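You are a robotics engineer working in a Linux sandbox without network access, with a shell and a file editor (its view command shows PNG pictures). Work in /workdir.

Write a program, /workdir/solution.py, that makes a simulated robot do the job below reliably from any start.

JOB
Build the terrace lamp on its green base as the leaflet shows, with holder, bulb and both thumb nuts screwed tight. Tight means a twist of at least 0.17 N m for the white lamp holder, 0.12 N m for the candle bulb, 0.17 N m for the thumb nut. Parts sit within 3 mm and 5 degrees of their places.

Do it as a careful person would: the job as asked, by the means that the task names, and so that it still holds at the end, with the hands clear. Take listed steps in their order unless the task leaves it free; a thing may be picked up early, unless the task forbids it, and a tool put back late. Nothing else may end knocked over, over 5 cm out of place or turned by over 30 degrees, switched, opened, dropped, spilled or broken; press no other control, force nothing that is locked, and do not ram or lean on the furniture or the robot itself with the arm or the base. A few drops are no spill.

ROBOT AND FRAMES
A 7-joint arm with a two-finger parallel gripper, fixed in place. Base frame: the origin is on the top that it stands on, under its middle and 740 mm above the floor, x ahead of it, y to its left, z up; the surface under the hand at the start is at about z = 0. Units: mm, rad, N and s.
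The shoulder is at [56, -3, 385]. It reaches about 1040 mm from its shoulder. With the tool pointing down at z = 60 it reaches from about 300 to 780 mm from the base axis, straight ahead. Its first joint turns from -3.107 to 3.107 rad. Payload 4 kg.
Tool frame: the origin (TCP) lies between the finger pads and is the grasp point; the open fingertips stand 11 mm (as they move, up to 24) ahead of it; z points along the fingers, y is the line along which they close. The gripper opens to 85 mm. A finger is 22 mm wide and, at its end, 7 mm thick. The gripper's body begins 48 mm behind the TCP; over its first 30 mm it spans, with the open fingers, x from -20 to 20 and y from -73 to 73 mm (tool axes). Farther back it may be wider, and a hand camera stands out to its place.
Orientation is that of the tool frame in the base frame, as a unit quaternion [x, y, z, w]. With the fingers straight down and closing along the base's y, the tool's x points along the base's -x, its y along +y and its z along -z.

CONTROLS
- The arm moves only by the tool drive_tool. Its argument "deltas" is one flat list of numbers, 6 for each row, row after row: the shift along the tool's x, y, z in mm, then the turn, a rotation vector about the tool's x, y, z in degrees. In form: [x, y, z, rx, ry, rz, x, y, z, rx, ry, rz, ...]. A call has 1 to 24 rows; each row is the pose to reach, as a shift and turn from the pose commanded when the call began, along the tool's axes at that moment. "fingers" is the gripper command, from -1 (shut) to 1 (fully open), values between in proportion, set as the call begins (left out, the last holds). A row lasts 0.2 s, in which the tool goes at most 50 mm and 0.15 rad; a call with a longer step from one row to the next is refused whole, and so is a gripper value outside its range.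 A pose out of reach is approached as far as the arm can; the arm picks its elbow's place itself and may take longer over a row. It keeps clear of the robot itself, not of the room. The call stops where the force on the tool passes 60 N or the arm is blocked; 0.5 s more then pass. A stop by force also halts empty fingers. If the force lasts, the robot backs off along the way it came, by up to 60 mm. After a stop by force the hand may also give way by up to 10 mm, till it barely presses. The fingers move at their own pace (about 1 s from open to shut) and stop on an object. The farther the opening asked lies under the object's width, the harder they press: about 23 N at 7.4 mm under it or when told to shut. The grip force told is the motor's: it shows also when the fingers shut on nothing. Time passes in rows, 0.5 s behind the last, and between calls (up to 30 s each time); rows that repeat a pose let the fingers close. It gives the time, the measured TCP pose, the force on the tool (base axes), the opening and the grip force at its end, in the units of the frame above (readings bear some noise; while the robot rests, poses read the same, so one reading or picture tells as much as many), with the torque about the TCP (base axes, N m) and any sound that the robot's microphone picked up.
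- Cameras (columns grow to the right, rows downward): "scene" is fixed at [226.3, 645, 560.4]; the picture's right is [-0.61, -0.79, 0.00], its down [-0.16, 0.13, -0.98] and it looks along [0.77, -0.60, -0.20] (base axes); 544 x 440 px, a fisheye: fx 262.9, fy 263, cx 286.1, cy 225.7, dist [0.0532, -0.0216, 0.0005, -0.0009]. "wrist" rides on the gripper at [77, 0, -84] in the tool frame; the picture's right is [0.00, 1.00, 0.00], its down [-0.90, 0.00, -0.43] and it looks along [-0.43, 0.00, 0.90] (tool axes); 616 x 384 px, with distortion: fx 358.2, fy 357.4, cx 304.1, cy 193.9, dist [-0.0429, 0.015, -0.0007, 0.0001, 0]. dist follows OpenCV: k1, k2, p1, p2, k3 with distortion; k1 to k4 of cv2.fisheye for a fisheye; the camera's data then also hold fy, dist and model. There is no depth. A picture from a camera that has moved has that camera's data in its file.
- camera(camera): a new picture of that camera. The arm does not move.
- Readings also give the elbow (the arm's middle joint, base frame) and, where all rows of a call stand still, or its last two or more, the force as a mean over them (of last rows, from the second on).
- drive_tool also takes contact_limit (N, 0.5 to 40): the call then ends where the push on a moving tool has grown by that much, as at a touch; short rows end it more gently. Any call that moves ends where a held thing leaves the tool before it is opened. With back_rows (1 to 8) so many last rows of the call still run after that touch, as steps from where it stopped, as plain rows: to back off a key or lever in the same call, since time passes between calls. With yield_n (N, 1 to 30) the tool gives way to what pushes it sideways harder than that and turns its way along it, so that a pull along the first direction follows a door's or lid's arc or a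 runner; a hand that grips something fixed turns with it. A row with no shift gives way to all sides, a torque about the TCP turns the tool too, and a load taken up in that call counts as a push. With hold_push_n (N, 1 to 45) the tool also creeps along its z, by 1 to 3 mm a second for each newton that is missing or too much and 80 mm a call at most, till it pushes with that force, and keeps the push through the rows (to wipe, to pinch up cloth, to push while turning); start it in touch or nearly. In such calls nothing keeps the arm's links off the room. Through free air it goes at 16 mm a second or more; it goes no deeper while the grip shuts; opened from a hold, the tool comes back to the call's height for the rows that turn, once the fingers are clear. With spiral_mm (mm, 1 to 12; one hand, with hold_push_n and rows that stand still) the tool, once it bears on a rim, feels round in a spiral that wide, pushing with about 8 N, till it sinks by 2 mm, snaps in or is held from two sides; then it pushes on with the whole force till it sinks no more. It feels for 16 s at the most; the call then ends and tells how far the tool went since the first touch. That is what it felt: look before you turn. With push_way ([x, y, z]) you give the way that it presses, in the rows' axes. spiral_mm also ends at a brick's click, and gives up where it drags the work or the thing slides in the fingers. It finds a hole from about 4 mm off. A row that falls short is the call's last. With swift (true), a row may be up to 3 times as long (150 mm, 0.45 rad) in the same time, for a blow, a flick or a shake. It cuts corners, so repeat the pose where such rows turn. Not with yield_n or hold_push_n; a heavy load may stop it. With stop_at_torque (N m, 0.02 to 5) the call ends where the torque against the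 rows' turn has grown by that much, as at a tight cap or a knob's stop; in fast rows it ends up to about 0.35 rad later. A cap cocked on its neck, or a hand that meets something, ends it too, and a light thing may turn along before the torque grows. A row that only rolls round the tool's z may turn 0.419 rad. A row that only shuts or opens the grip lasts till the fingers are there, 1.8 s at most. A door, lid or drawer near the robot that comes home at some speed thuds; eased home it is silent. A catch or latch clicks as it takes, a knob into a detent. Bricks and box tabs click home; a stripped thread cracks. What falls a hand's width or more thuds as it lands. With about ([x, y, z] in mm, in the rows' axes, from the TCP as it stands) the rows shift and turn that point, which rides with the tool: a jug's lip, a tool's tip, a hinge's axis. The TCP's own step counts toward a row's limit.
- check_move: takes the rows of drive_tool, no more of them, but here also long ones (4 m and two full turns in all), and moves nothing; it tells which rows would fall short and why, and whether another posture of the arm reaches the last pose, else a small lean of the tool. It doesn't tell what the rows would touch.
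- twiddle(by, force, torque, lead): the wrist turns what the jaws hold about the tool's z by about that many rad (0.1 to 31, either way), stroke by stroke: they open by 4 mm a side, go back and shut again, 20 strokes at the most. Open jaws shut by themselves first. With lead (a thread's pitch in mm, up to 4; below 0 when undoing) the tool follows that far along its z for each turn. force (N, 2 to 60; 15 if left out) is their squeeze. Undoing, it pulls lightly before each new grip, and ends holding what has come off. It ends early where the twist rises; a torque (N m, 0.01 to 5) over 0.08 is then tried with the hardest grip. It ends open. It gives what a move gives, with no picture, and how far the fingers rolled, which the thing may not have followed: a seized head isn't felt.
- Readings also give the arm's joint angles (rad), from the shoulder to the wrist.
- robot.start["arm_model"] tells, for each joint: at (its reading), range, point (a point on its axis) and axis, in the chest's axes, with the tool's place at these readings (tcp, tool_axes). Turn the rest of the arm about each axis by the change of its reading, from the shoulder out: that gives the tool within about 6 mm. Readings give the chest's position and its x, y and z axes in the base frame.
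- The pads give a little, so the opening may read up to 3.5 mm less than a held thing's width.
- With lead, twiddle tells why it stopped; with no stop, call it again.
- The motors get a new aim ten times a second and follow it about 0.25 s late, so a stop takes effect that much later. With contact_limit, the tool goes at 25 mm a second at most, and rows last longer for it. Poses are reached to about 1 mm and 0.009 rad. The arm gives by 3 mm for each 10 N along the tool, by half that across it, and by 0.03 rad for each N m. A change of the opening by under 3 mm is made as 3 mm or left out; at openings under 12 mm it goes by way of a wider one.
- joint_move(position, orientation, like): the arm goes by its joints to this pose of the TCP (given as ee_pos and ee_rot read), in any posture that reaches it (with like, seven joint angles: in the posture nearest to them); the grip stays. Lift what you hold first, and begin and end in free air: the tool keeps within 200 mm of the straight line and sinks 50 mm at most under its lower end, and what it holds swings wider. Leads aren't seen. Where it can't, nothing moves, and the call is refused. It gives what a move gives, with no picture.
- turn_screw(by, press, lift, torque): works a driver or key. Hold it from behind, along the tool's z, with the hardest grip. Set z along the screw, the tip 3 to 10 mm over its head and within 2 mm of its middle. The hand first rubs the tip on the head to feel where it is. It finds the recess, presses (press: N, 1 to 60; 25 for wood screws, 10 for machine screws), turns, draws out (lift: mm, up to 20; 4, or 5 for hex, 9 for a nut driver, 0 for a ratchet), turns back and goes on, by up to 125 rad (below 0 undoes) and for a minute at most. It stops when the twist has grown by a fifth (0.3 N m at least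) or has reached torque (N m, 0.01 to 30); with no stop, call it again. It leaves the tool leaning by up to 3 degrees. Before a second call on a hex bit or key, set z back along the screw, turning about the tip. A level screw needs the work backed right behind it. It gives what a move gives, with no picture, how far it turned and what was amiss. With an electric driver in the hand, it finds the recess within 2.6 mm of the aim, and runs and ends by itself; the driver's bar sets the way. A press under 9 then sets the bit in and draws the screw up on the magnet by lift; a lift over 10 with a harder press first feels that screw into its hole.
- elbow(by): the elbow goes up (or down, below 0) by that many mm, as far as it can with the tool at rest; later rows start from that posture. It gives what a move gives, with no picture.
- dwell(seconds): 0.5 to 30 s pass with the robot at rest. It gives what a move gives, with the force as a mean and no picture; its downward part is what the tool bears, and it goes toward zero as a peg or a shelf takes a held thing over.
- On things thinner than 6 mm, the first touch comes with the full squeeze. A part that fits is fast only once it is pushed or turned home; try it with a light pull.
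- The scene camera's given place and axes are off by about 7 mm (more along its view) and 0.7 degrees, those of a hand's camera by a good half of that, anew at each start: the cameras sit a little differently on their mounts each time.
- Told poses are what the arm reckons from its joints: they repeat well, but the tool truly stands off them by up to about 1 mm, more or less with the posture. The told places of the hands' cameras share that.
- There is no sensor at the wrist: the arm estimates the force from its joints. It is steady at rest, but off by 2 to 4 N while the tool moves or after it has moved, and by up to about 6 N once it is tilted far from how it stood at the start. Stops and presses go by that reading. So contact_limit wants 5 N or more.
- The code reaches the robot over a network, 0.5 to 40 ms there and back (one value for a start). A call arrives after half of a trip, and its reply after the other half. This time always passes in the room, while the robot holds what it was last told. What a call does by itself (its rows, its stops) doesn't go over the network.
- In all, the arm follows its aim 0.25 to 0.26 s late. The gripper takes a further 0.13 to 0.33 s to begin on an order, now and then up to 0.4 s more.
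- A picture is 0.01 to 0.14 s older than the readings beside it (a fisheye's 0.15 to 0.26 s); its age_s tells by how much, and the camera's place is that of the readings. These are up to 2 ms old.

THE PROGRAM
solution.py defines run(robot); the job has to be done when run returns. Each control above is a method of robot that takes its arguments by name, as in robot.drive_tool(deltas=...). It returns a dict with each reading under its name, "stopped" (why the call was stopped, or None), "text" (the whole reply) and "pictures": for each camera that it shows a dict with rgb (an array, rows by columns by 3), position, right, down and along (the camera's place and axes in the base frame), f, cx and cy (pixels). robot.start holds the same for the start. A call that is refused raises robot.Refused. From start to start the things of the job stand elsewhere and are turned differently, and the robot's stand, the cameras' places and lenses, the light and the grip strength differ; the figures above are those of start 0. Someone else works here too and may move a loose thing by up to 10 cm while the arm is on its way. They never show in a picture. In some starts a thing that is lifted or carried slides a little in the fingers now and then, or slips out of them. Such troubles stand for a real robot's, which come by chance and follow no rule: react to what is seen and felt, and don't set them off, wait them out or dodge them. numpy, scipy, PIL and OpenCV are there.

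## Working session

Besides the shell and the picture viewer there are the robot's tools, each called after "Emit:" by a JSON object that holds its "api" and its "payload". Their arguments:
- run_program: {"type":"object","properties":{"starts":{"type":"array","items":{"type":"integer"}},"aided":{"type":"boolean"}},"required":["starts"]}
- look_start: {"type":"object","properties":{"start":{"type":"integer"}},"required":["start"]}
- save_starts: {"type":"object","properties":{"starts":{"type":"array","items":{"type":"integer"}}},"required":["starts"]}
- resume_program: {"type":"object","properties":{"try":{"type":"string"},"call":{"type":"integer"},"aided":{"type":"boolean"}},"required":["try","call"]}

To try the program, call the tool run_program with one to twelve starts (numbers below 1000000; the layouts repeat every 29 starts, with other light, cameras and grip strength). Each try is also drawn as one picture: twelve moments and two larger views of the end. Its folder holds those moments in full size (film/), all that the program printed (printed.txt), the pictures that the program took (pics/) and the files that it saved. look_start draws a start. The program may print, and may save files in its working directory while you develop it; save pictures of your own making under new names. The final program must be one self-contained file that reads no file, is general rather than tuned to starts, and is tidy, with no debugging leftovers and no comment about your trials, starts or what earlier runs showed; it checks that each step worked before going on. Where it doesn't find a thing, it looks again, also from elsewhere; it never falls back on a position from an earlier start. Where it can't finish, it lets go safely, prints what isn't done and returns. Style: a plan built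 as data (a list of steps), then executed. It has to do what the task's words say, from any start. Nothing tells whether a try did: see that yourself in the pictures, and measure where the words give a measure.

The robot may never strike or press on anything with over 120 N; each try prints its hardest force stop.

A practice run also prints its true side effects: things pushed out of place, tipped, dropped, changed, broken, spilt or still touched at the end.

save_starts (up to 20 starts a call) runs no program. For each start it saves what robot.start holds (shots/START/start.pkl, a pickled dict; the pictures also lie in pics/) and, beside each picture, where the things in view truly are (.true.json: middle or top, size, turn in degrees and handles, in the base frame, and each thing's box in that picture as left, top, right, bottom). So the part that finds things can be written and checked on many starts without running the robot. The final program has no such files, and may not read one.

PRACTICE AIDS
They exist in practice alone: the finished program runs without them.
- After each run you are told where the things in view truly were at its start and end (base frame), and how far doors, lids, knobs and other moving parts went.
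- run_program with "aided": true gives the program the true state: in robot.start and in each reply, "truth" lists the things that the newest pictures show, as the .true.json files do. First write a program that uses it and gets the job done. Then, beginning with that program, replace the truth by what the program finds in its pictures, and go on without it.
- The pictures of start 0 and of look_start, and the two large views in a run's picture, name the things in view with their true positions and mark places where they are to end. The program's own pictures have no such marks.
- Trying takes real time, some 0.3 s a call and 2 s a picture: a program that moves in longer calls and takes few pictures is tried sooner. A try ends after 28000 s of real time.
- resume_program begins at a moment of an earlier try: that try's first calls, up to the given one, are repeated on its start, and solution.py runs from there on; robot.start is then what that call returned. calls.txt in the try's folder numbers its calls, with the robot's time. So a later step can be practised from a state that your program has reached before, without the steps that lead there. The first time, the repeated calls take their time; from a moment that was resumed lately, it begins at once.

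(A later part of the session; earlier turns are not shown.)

View /workdir/tmp/a.png

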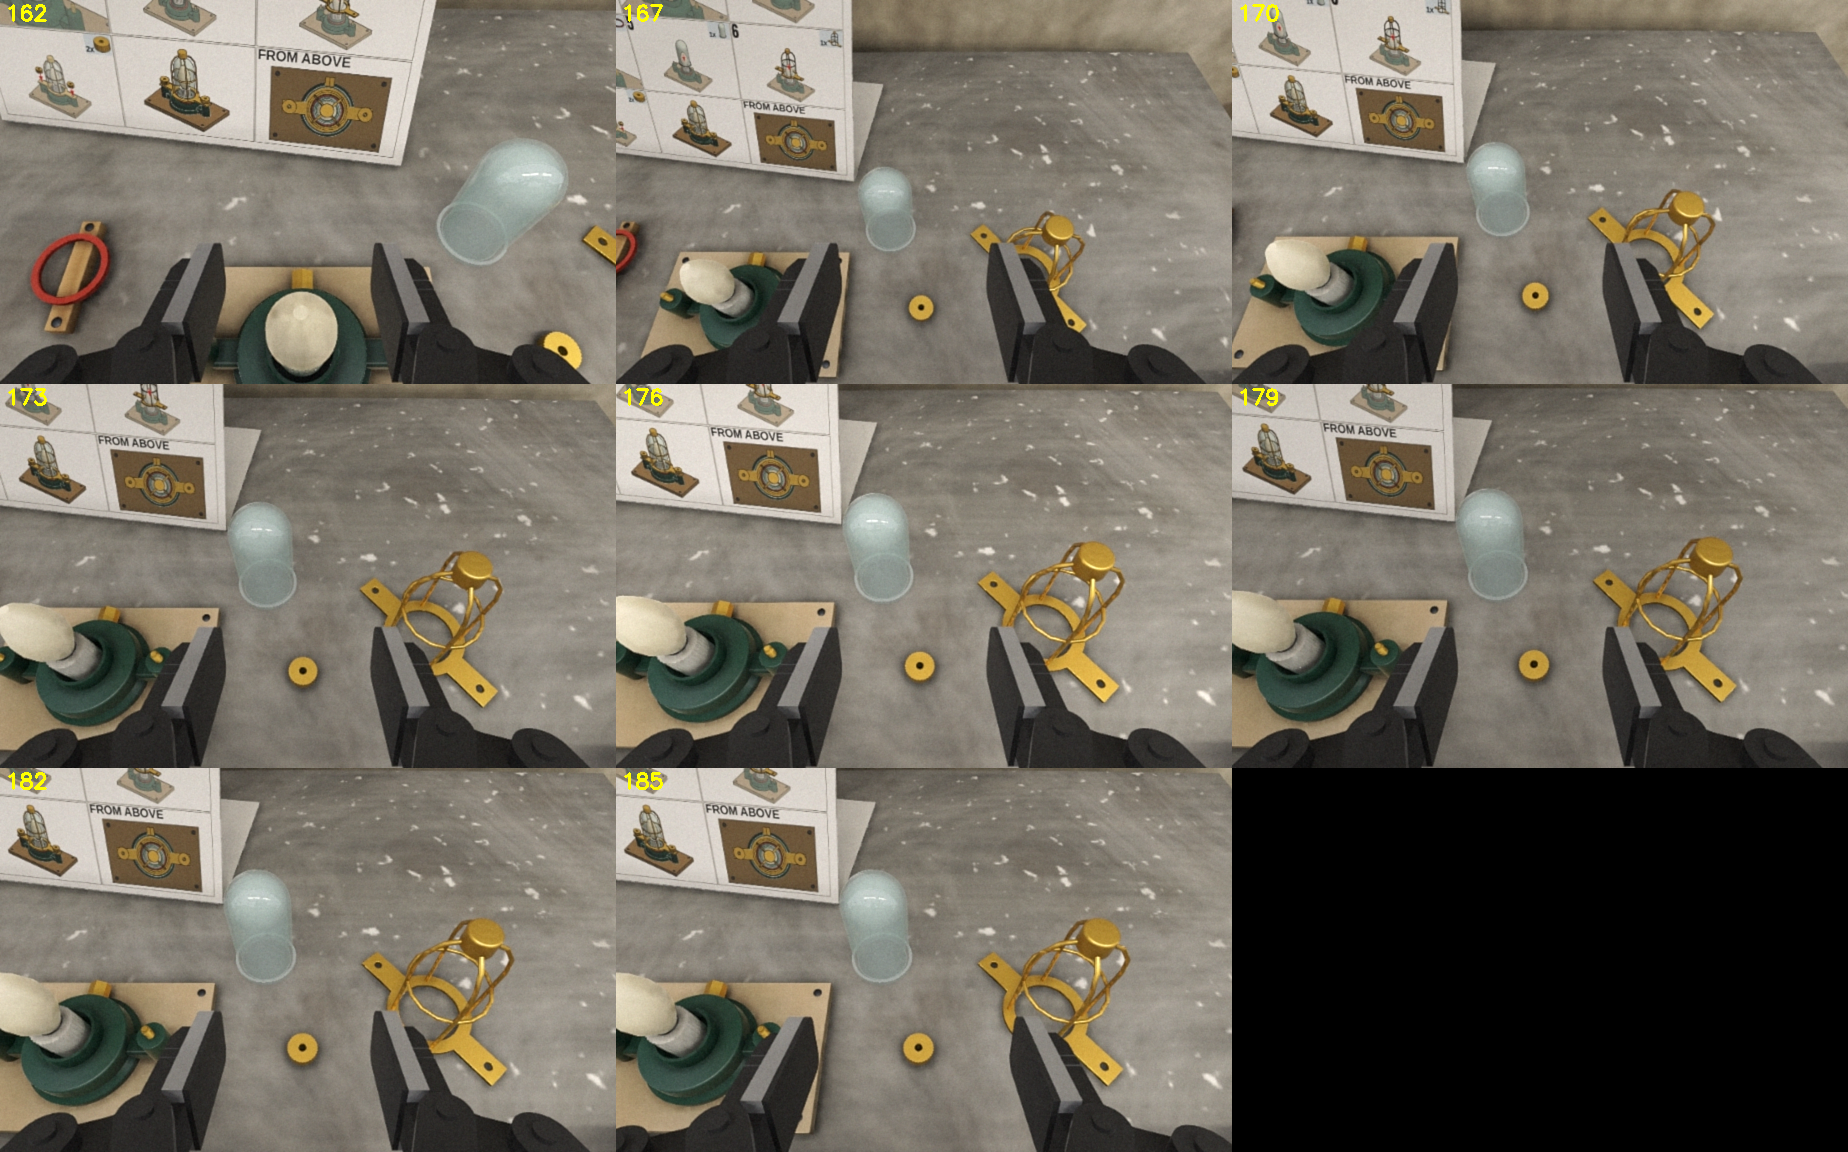

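```bash
cd /workdir; ls; ls runs; cat tmp/lib1.py; cat tmp/geo.py; cat tmp/show.py
```

```text
pics
runs
shots
solution.py
start0
tmp
002_start1
004_start0
005_start0
006_start0
007_start0
008_start0
009_start0
010_start0
011_start0
012_start0
013_start0
014_start0
015_start0
016_start0
017_start0
import numpy as np, cv2, json, time
from scipy.spatial.transform import Rotation as Rot
np.set_printoptions(precision=2,suppress=True,linewidth=200)
CAM_P=np.array([77.,0,-84]); 
CAM_R=np.array([[0,1,0],[-0.9033,0,-0.4291],[-0.4291,0,0.9033]]).T
Z=np.array([0,0,1.])
def unit(v):
    v=np.asarray(v,float); return v/np.linalg.norm(v)
def rot(axis,a):
    x,y,z=axis; K=np.array([[0,-z,y],[z,0,-x],[-y,x,0]])
    return np.eye(3)+np.sin(a)*K+(1-np.cos(a))*K@K
def rotvec(R): return Rot.from_matrix(R).as_rotvec()
def hd(a): return np.array([np.cos(a),np.sin(a),0.])
def frame(cam_dir,tilt=0.):
    """tool x (camera side) toward heading cam_dir; tilt>0 swings the fingers toward that heading"""
    h=hd(cam_dir); x=h*np.cos(tilt)+Z*np.sin(tilt); z=h*np.sin(tilt)-Z*np.cos(tilt)
    return np.column_stack([x,np.cross(z,x),z])
def tip(w): return 11+57.15*(np.sqrt(1-((w/2-5)/57.15)**2)-0.765)
MODEL={'arm_model': {'at': [-0.96813, 0.56898, 0.06981, 1.46084, -0.04119, 1.11404, -2.09562], 'range': [[-3.05433, 3.05433], [-2.19911, 2.19911], [-3.05433, 3.05433], [0.03491, 2.53073], [-3.05433, 3.05433], [-2.04204, 2.04204], [-3.05433, 3.05433]], 'point': [[60.0, 0.0, -128.3], [55.6, -3.0, 0.0], [114.6, -100.1, 177.3], [184.3, -190.1, 354.2], [283.5, -348.6, 261.9], [331.3, -430.7, 215.1], [331.3, -430.6, 47.6]], 'axis': [[0.0, 0.0, 1.0], [0.8238, 0.5668, 0.0], [-0.3054, 0.4439, -0.8424], [0.8551, 0.5171, -0.0376], [-0.4499, 0.7761, 0.4419], [0.865, 0.5017, -0.0006], [0.0009, -0.0005, 1.0]], 'slides':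 [False, False, False, False, False, False, False], 'tcp': [331.2, -430.5, -94.4], 'tool_axes': [[-1.0, -0.0009, 0.0009], [-0.0009, 1.0, 0.0005], [-0.0009, 0.0005, -1.0]]}, 'chest position': [-0.2, -0.0, 384.8], 'chest axes': [[1.0, 0.0, 0.0], [0.0, 1.0, 0.0], [0.0, 0.0, 1.0]]}
class Kin:
    def __init__(s,start):
        m=start['arm_model']; o=np.array(start['chest position']); A=np.array(start['chest axes']).T
        s.at=np.array(m['at']); s.lim=np.array(m['range'])
        s.pt=np.array(m['point'])@A.T+o; s.ax=np.array([unit(a) for a in np.array(m['axis'])@A.T])
        s.tcp=A@m['tcp']+o; s.R=Rot.from_matrix(A@np.array(m['tool_axes']).T).as_matrix()
        s.hub=s.pt[0]*[1,1,0]
    def fk(s,q):
        R=np.eye(3); t=np.zeros(3); P=[];W=[]
        for i in range(7):
            P.append(R@s.pt[i]+t); W.append(R@s.ax[i])
            r=rot(s.ax[i],q[i]-s.at[i]); t=t+R@(s.pt[i]-r@s.pt[i]); R=R@r
        return R@s.tcp+t,R@s.R,np.array(P),np.array(W)
    def ik(s,p,R,q,free=(0,1,3,4,5,6),n=40):
        q=np.array(q,float); free=list(free)
        for _ in range(n):
            x,S,P,W=s.fk(q); e=np.r_[(p-x)/300,rotvec(R@S.T)]
            if np.abs(e).max()<1e-3: return q
            J=np.r_[np.cross(W,x-P).T/300,W.T][:,free]
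            d=J.T@np.linalg.solve(J@J.T+1e-4*np.eye(6),e)
            q[free]+=d*min(1,.5/np.abs(d).max())
    def posture(s,p,R):
        w=p-R[:,2]*310-s.hub; az=np.arctan2(w[1],w[0]); best=None
        for j5,j6 in ((0,1.),(1.2,1.),(-1.2,1.),(0,-.5)):
            q=s.ik(p,R,[az,.7,0,1.5,j5,j6,0])
            if q is None: continue
            q=(q+np.pi)%(2*np.pi)-np.pi
            for v in (q,(q*[1,1,1,1,1,-1,1]+[0,0,0,0,np.pi,0,np.pi]+np.pi)%(2*np.pi)-np.pi):
                if (v>s.lim[:,0]+.05).all() and (v<s.lim[:,1]-.05).all() and (best is None or abs(v[4])<abs(best[4])): best=v
            if best is not None: return best
class Arm:
    def __init__(s,robot):
        s.r=robot; s.take(robot.start)
        s.kin=Kin(MODEL)
    def take(s,o):
        s.o=o; s.p=np.array(o['ee_pos'],float); s.R=Rot.from_quat(o['ee_rot']).as_matrix(); s.q=np.array(o['joint angles']); return o
    def log(s,tag):
        o=s.o
        extra=[l for l in o['text'].split('\n') if l.split(':')[0] not in ('t','ee_pos','ee_rot','force','moment','width','grasp_force','joint angles','elbow','chest position','chest axes',"joints allow a turn about the tool's z of")]
        print(tag,'t',o['t'],'p',s.p,'F',o['force'],'M',o['moment'],'w',o['width'],o['grasp_force'],'q',s.q,o['stopped'] or '',extra)
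    def rows(s,rows,**kw):
        return s.take(s.r.drive_tool(deltas=[float(x) for x in np.ravel(rows)],**kw))
    def go(s,p,R=None,step=40.,turn=0.13,hold=0,**kw):
        p=np.asarray(p,float); R=s.R if R is None else R
        while True:
            d=s.R.T@(p-s.p); w=rotvec(s.R.T@R)
            n=max(1,int(np.ceil(max(np.linalg.norm(d)/step,np.linalg.norm(w)/turn))))
            m=min(n,24-hold)
            o=s.rows([np.r_[d,np.degrees(w)]*min(i,m)/n for i in range(1,m+1+hold)],**kw)
            if o['stopped'] or m==n or 'out of reach' in o['text']: return o
    def jmove(s,p,R):
        p=np.asarray(p,float); q=s.kin.posture(p,R)
        o=s.take(s.r.joint_move(position=[float(x) for x in p],orientation=[float(x) for x in Rot.from_matrix(R).as_quat()],like=[float(x) for x in q])); return o
    def grip(s,w):
        return s.rows([0]*6,fingers=float(np.clip(w/42.5-1,-1,1)))
    def pic(s,c='wrist'):
        return s.r.camera(camera=c)['pictures'][c]

def truth(a,name):
    o=a.r.camera(camera='scene')
    print('   truth',[(t['centre'],t['yaw'],t['tilt'],t['foot_top_z']) for t in o['truth'] if name in t['name']])
import numpy as np, cv2, json, glob
def load(path):
    d=json.load(open(path.replace('.png','.json')))
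    d={k:(np.array(v,float) if isinstance(v,list) else v) for k,v in d.items()}
    d['rgb']=cv2.imread(path)[:,:,::-1].copy(); return d
def camR(p):
    R=np.column_stack([p['right'],p['down'],p['along']]); u,s,vt=np.linalg.svd(R); return u@vt
def K(p): return np.array([[p['f'],0,p['cx']],[0,p['fy'],p['cy']],[0,0,1.]])
def proj(p,X):
    X=np.atleast_2d(np.asarray(X,float)); c=(X-p['position'])@camR(p)
    if p['model']=='fisheye': return cv2.fisheye.projectPoints(c[:,None],np.zeros(3),np.zeros(3),K(p),p['dist'])[0][:,0]
    return cv2.projectPoints(c,np.zeros(3),np.zeros(3),K(p),p['dist'])[0][:,0]
def ray(p,uv):
    uv=np.atleast_2d(np.asarray(uv,float))[:,None]
    n=(cv2.fisheye.undistortPoints if p['model']=='fisheye' else cv2.undistortPoints)(uv,K(p),p['dist'])[:,0]
    d=np.c_[n,np.ones(len(n))]@camR(p).T; return d/np.linalg.norm(d,axis=1)[:,None]
def onz(p,uv,z):
    d=ray(p,uv); return p['position']+d*((z-p['position'][2])/d[:,2])[:,None]
def tri(obs):
    A=np.zeros((3,3)); b=np.zeros(3)
    for p,uv in obs:
        d=ray(p,uv)[0]; M=np.eye(3)-np.outer(d,d); A+=M; b+=M@p['position']
    return np.linalg.solve(A,b)
def sheet(files,out,cols=3,label=True):
    ims=[]
    for f in files:
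        im=cv2.imread(f) if isinstance(f,str) else f
        if label and isinstance(f,str): cv2.putText(im,f.split('/')[-1][:3],(5,20),0,.7,(0,255,255),2)
        ims.append(im)
    h=max(i.shape[0] for i in ims); w=max(i.shape[1] for i in ims)
    ims=[cv2.copyMakeBorder(i,0,h-i.shape[0],0,w-i.shape[1],cv2.BORDER_CONSTANT) for i in ims]
    while len(ims)%cols: ims.append(np.zeros_like(ims[0]))
    cv2.imwrite(out,np.vstack([np.hstack(ims[i:i+cols]) for i in range(0,len(ims),cols)]))
from scipy.spatial.transform import Rotation as Rot
def adj(p,x):
    q=dict(p); R=camR(p); q['position']=p['position']+R@x[:3]; R=R@Rot.from_rotvec(x[3:6]).as_matrix()
    q['right'],q['down'],q['along']=R.T
    return q
def circ(c,r,z,n=72):
    t=np.linspace(0,2*np.pi,n,endpoint=False); return np.c_[c[0]+r*np.cos(t),c[1]+r*np.sin(t),np.full(n,z)]
def crop(p,X,half,k,pts=(),gain=1.0):
    u=proj(p,X)[0]; x0,y0=u[0]-half[0],u[1]-half[1]
    M=np.array([[k,0,-x0*k],[0,k,-y0*k]])
    im=cv2.warpAffine(p['rgb'][:,:,::-1],M,(int(2*half[0]*k),int(2*half[1]*k)),flags=cv2.INTER_CUBIC)
    im=(255*(im/255.)**(1/gain)).astype(np.uint8)
    for C in pts:
        for q in (proj(p,C)-[x0,y0])*k:
            cv2.circle(im,(int(q[0]*16),int(q[1]*16)),16,(255,0,255),-1,cv2.LINE_AA,4)
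    return im
import sys,glob; sys.path.insert(0,'/workdir/tmp')
from geo import *
d=sorted(glob.glob('/workdir/runs/*'))[-1] if len(sys.argv)<2 or sys.argv[1]=='-' else glob.glob('/workdir/runs/'+sys.argv[1]+'*')[0]
f=sorted(glob.glob(d+'/pics/*wrist.png'))
sl=sys.argv[2] if len(sys.argv)>2 else '-9:'
f=eval('f['+sl+']'); print(d,len(f)); sheet(f,'/workdir/tmp/a.png',3)
```

```bash
cd /workdir; tail -n 60 solution.py; cat runs/017_start0/printed.txt | tail -40; cat shots/0/pics/*wrist*.true.json | head -80
```

```text
        q=np.array(q,float); free=list(free)
        for _ in range(n):
            x,S,P,W=s.fk(q); e=np.r_[(p-x)/300,rotvec(R@S.T)]
            if np.abs(e).max()<1e-3: return q
            J=np.r_[np.cross(W,x-P).T/300,W.T][:,free]
            d=J.T@np.linalg.solve(J@J.T+1e-4*np.eye(6),e)
            q[free]+=d*min(1,.5/np.abs(d).max())
    def posture(s,p,R):
        w=p-R[:,2]*310-s.hub; az=np.arctan2(w[1],w[0]); best=None
        for j5,j6 in ((0,1.),(1.2,1.),(-1.2,1.),(0,-.5)):
            q=s.ik(p,R,[az,.7,0,1.5,j5,j6,0])
            if q is None: continue
            q=(q+np.pi)%(2*np.pi)-np.pi
            for v in (q,(q*[1,1,1,1,1,-1,1]+[0,0,0,0,np.pi,0,np.pi]+np.pi)%(2*np.pi)-np.pi):
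                if (v>s.lim[:,0]+.05).all() and (v<s.lim[:,1]-.05).all() and (best is None or abs(v[4])<abs(best[4])): best=v
            if best is not None: return best
class Arm:
    def __init__(s,robot):
        s.r=robot; s.take(robot.start)
        s.kin=Kin(MODEL)
    def take(s,o):
        s.o=o; s.p=np.array(o['ee_pos'],float); s.R=Rot.from_quat(o['ee_rot']).as_matrix(); s.q=np.array(o['joint angles']); return o
    def log(s,tag):
        o=s.o
        extra=[l for l in o['text'].split('\n') if l.split(':')[0] not in ('t','ee_pos','ee_rot','force','moment','width','grasp_force','joint angles','elbow','chest position','chest axes',"joints allow a turn about the tool's z of")]
        print(tag,'t',o['t'],'p',s.p,'F',o['force'],'M',o['moment'],'w',o['width'],o['grasp_force'],'q',s.q,o['stopped'] or '',extra)
    def rows(s,rows,**kw):
        return s.take(s.r.drive_tool(deltas=[float(x) for x in np.ravel(rows)],**kw))
    def go(s,p,R=None,step=40.,turn=0.13,hold=0,**kw):
        p=np.asarray(p,float); R=s.R if R is None else R
        while True:
            d=s.R.T@(p-s.p); w=rotvec(s.R.T@R)
            n=max(1,int(np.ceil(max(np.linalg.norm(d)/step,np.linalg.norm(w)/turn))))
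            m=min(n,24-hold)
            o=s.rows([np.r_[d,np.degrees(w)]*min(i,m)/n for i in range(1,m+1+hold)],**kw)
            if o['stopped'] or m==n or 'out of reach' in o['text']: return o
    def jmove(s,p,R):
        p=np.asarray(p,float); q=s.kin.posture(p,R)
        o=s.take(s.r.joint_move(position=[float(x) for x in p],orientation=[float(x) for x in Rot.from_matrix(R).as_quat()],like=[float(x) for x in q])); return o
    def grip(s,w):
        return s.rows([0]*6,fingers=float(np.clip(w/42.5-1,-1,1)))
    def pic(s,c='wrist'):
        return s.r.camera(camera=c)['pictures'][c]

def truth(a,name):
    o=a.r.camera(camera='scene')
    print('   truth',[(t['centre'],t['yaw'],t['tilt'],t['foot_top_z']) for t in o['truth'] if name in t['name']])
def run(robot):
    a=Arm(robot); a.log('start')
    B=np.array([509.8,-220.1,0]); R=frame(np.radians(-90),np.radians(58))
    a.grip(51); a.log('grip'); off=a.p-[689.7,-280.3,14.5]
    a.go(a.p+Z*60,step=10); a.log('lift'); truth(a,'gasket')
    robot.dwell(seconds=3); truth(a,'gasket')
    a.go(a.p+Z*100,step=20); a.log('lift'); truth(a,'gasket')
    a.go(B+Z*160+off,R,step=20); a.log('over'); truth(a,'gasket'); a.pic()
    t=[t for t in robot.camera(camera='scene')['truth'] if 'gasket' in t['name']][0]
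    off=a.p-t['centre']; print(off)
    for z in (130,95,60,52,46,42):
        a.go(B+Z*z+off,R,step=6); a.log(z); truth(a,'gasket'); a.pic()
    a.grip(66); a.log('open'); truth(a,'gasket'); a.pic()
start t 259.2 p [ 689.7 -271.7   27. ] F [-1.3, -0.2, 3.3] M [0.21, -0.02, 0.5] w 72.0 0.1 q [ 0.01  1.47  0.08  0.93  1.09  1.11 -2.29]  ['taken']
grip t 260.6 p [ 689.9 -271.8   27.4] F [-1.2, 0.2, 3.6] M [0.16, -0.01, 0.49] w 51.2 0.2 q [ 0.01  1.47  0.08  0.93  1.09  1.11 -2.29]  ['mean force: [-1.31, 0.2, 3.78]']
lift t 262.5 p [ 690.1 -271.1   87.9] F [0.4, -0.1, 1.5] M [-0.04, 0.2, 0.11] w 50.9 0.0 q [ 0.01  1.35  0.06  1.02  1.1   1.14 -2.26]  []
   truth [([692.0, -282.0, 15.0], 95.0, 0, [12.0, 17.0])]
   truth [([692.0, -282.0, 15.0], 95.0, 0, [12.0, 17.0])]
lift t 267.7 p [ 690.  -271.4  187.4] F [0.3, -0.9, 2.0] M [0.1, 0.03, 0.2] w 50.9 0.1 q [ 0.    1.16  0.04  1.09  1.09  1.2  -2.15]  []
   truth [([692.0, -282.0, 15.0], 95.0, 0, [12.0, 17.0])]
over t 270.2 p [ 510.7 -211.5  173.8] F [1.2, -0.4, 3.3] M [0.31, -0.1, -0.04] w 50.9 0.0 q [ 0.17  0.95  0.09  1.83  1.21  1.03 -2.7 ]  []
   truth [([692.0, -282.0, 15.0], 95.0, 0, [12.0, 17.0])]
[-181.3   70.5  158.8]
130 t 278.9 p [ 328.6 -149.6  288.4] F [0.3, -0.9, 1.4] M [0.24, -0.14, 0.09] w 50.9 0.0 q [ 0.38  0.51 -0.02  2.35  1.04  1.15 -2.87]  []
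   truth [([692.0, -282.0, 15.0], 95.0, 0, [12.0, 17.0])]
95 t 280.6 p [ 328.2 -149.3  253.7] F [0.6, -0.6, 4.6] M [0.49, 0.1, 0.35] w 50.9 0.0 q [ 0.39  0.61 -0.01  2.37  1.1   1.08 -2.98]  []
   truth [([692.0, -282.0, 15.0], 95.0, 0, [12.0, 17.0])]
60 t 282.3 p [ 329.1 -150.   219. ] F [0.5, -1.6, 3.1] M [0.56, 0.07, 0.31] w 50.9 0.1 q [ 0.49  0.74  0.13  2.38  1.13  0.95 -3.06]  []
   truth [([692.0, -282.0, 15.0], 95.0, 0, [12.0, 17.0])]
52 t 283.2 p [ 328.7 -149.7  211. ] F [0.6, 0.8, 4.9] M [0.5, 0.14, 0.3] w 50.9 0.1 q [ 0.56  0.76  0.22  2.38  1.12  0.87 -3.06]  []
   truth [([692.0, -282.0, 15.0], 95.0, 0, [12.0, 17.0])]
46 t 284.2 p [ 327.9 -149.1  204.8] F [-0.5, 0.3, 2.5] M [0.08, 0.07, 0.33] w 50.9 0.0 q [ 0.6   0.8   0.27  2.38  1.11  0.83 -3.06]  []
   truth [([692.0, -282.0, 15.0], 95.0, 0, [12.0, 17.0])]
42 t 284.9 p [ 328.5 -149.9  201.2] F [-0.6, 0.8, 3.3] M [0.06, 0.11, 0.31] w 50.9 0.1 q [ 0.62  0.81  0.31  2.38  1.11  0.8  -3.05]  []
   truth [([692.0, -282.0, 15.0], 95.0, 0, [12.0, 17.0])]
open t 286.4 p [ 328.5 -149.8  201.2] F [-1.0, 0.7, 3.4] M [0.08, 0.09, 0.35] w 65.9 0.0 q [ 0.62  0.81  0.31  2.38  1.11  0.8  -3.05]  ['mean force: [-0.8, 0.69, 3.38]']
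   truth [([692.0, -282.0, 15.0], 95.0, 0, [12.0, 17.0])]
{"time_s": 0.0, "things": [{"name": "red gasket", "centre": [690.0, -280.0, 15.0], "size": [58.0, 58.0, 5.0], "yaw": 90.0, "tilt": 0, "foot_top_z": [12.0, 17.0], "box": [387, 341, 428, 372]}, {"name": "lamp glass", "centre": [364.0, -319.0, 56.0], "size": [60.0, 60.0, 111.0], "yaw": -83.0, "tilt": 0, "foot_top_z": [0.0, 111.0], "box": [379, 105, 467, 194]}, {"name": "brass guard", "centre": [211.0, -258.0, 64.0], "size": [156.0, 78.0, 127.0], "yaw": 129.0, "tilt": 0, "foot_top_z": [0.0, 127.0], "box": [414, -5, 557, 38]}, {"name": "white lamp holder", "centre": [563.0, -100.0, 16.0], "size": [30.0, 30.0, 31.0], "yaw": -125.0, "tilt": 0, "foot_top_z": [0.0, 31.0], "box": [540, 270, 579, 305]}, {"name": "candle bulb", "centre": [684.0, -44.0, 18.0], "size": [35.0, 35.0, 84.0], "yaw": -129.0, "tilt": 102, "foot_top_z": [-14.0, 50.0], "box": [557, 327, 591, 371]}, {"name": "thumb nut", "centre": [328.0, -221.0, 7.0], "size": [25.0, 25.0, 14.0], "yaw": -56.0, "tilt": 0, "foot_top_z": [0.0, 14.0], "box": [494, 87, 525, 115]}, {"name": "thumb nut", "centre": [482.0, -96.0, 7.0], "size": [25.0, 25.0, 14.0], "yaw": -131.0, "tilt": 0, "foot_top_z": [0.0, 14.0], "box": [566, 220, 593, 242]}, {"name": "leaflet", "centre": [610.0, -515.0, 133.0], "size": [420.0, 193.0, 265.0], "yaw": 172.0, "tilt": 0, "foot_top_z": [0.0, 265.0], "box": [131, 155, 340, 393]}]}
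```

View /workdir/start0/pics/000_scene.png

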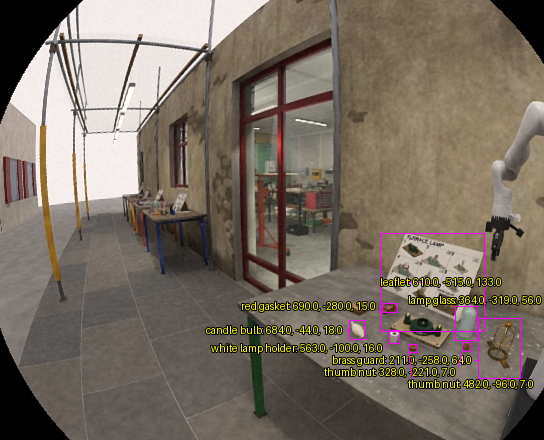

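```bash
cd /workdir; python tmp/show.py 006 0:12; cp tmp/a.png tmp/a1.png; python tmp/show.py 006 12:25; cp tmp/a.png tmp/a2.png; cat runs/016_start0/calls.txt | tail -30; cat runs/016_start0/printed.txt | tail -30
```

```text
/workdir/runs/006_start0 12
/workdir/runs/006_start0 13
111 238.1 s camera
112 239.2 s drive_tool
113 242.3 s drive_tool
114 243.0 s drive_tool
115 243.0 s camera
116 243.0 s camera
117 244.3 s drive_tool
118 245.6 s drive_tool
119 256.1 s joint_move
120 256.1 s camera
121 257.4 s drive_tool
122 258.5 s drive_tool
123 259.2 s drive_tool
124 259.2 s camera
125 260.3 s drive_tool
126 260.3 s camera
127 261.6 s drive_tool
128 261.6 s camera
129 262.7 s drive_tool
130 262.7 s camera
131 263.8 s drive_tool
132 263.8 s camera
133 264.7 s drive_tool
134 264.7 s camera
135 264.7 s camera
136 265.8 s drive_tool
137 265.8 s camera
138 266.7 s drive_tool
139 266.7 s camera
140 266.8 s camera
start t 243.0 p [ 509.7 -219.7  104.7] F [0.6, -0.1, -1.0] M [-0.15, 0.14, 0.01] w 48.0 0.0 q [-0.67  0.88 -0.34  1.65  0.41  0.69  1.17]  ['taken']
pre t 256.1 p [ 689.9 -271.7  177.5] F [-0.9, -0.4, 1.1] M [-0.03, -0.05, 0.18] w 72.0 0.1 q [ 0.01  1.19  0.07  1.08  1.07  1.19 -2.16]  []
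at t 259.2 p [ 689.6 -271.7   27.1] F [-1.3, -0.2, 3.3] M [0.21, -0.02, 0.5] w 72.0 0.0 q [ 0.01  1.47  0.08  0.93  1.09  1.11 -2.29]  []
grip t 260.3 p [ 689.7 -271.8   27.4] F [-1.5, 0.1, 3.6] M [0.17, -0.03, 0.52] w 60.0 0.0 q [ 0.01  1.47  0.08  0.93  1.09  1.11 -2.29]  ['mean force: [-1.34, 0.18, 3.61]']
grip t 261.6 p [ 689.7 -271.8   27.3] F [-1.4, 0.2, 3.6] M [0.18, -0.02, 0.51] w 56.3 0.8 q [ 0.01  1.47  0.08  0.93  1.09  1.11 -2.29]  ['mean force: [-1.36, 0.19, 3.6]']
grip t 262.7 p [ 689.7 -271.8   27.3] F [-1.5, 0.1, 3.6] M [0.17, -0.03, 0.52] w 52.8 0.3 q [ 0.01  1.47  0.08  0.93  1.09  1.11 -2.29]  ['mean force: [-1.36, 0.22, 3.67]']
grip t 263.8 p [ 689.7 -271.8   27.2] F [-1.5, 0.2, 3.5] M [0.17, -0.03, 0.52] w 50.4 0.8 q [ 0.01  1.47  0.08  0.93  1.09  1.11 -2.29]  ['mean force: [-1.36, 0.2, 3.65]']
grip t 264.7 p [ 689.7 -271.8   27.3] F [-1.7, 0.0, 3.7] M [0.19, -0.04, 0.53] w 44.5 0.6 q [ 0.01  1.47  0.08  0.93  1.09  1.11 -2.29]  ['mean force: [-1.45, 0.03, 3.65]']
   truth [([690.0, -280.0, 15.0], 90.0, 0, [12.0, 17.0])]
grip t 265.8 p [ 689.6 -271.8   27.1] F [-1.6, -0.2, 3.4] M [0.19, -0.03, 0.51] w 54.7 1.2 q [ 0.01  1.47  0.08  0.93  1.09  1.11 -2.29]  ['mean force: [-1.56, -0.17, 3.49]']
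lift t 266.7 p [ 689.5 -270.9   87.3] F [-1.1, -0.8, 0.6] M [-0.11, 0.03, 0.28] w 54.7 0.5 q [ 0.01  1.35  0.06  1.02  1.1   1.14 -2.26]  []
   truth [([689.0, -279.0, 69.0], 90.0, 1, [66.0, 72.0])]
```

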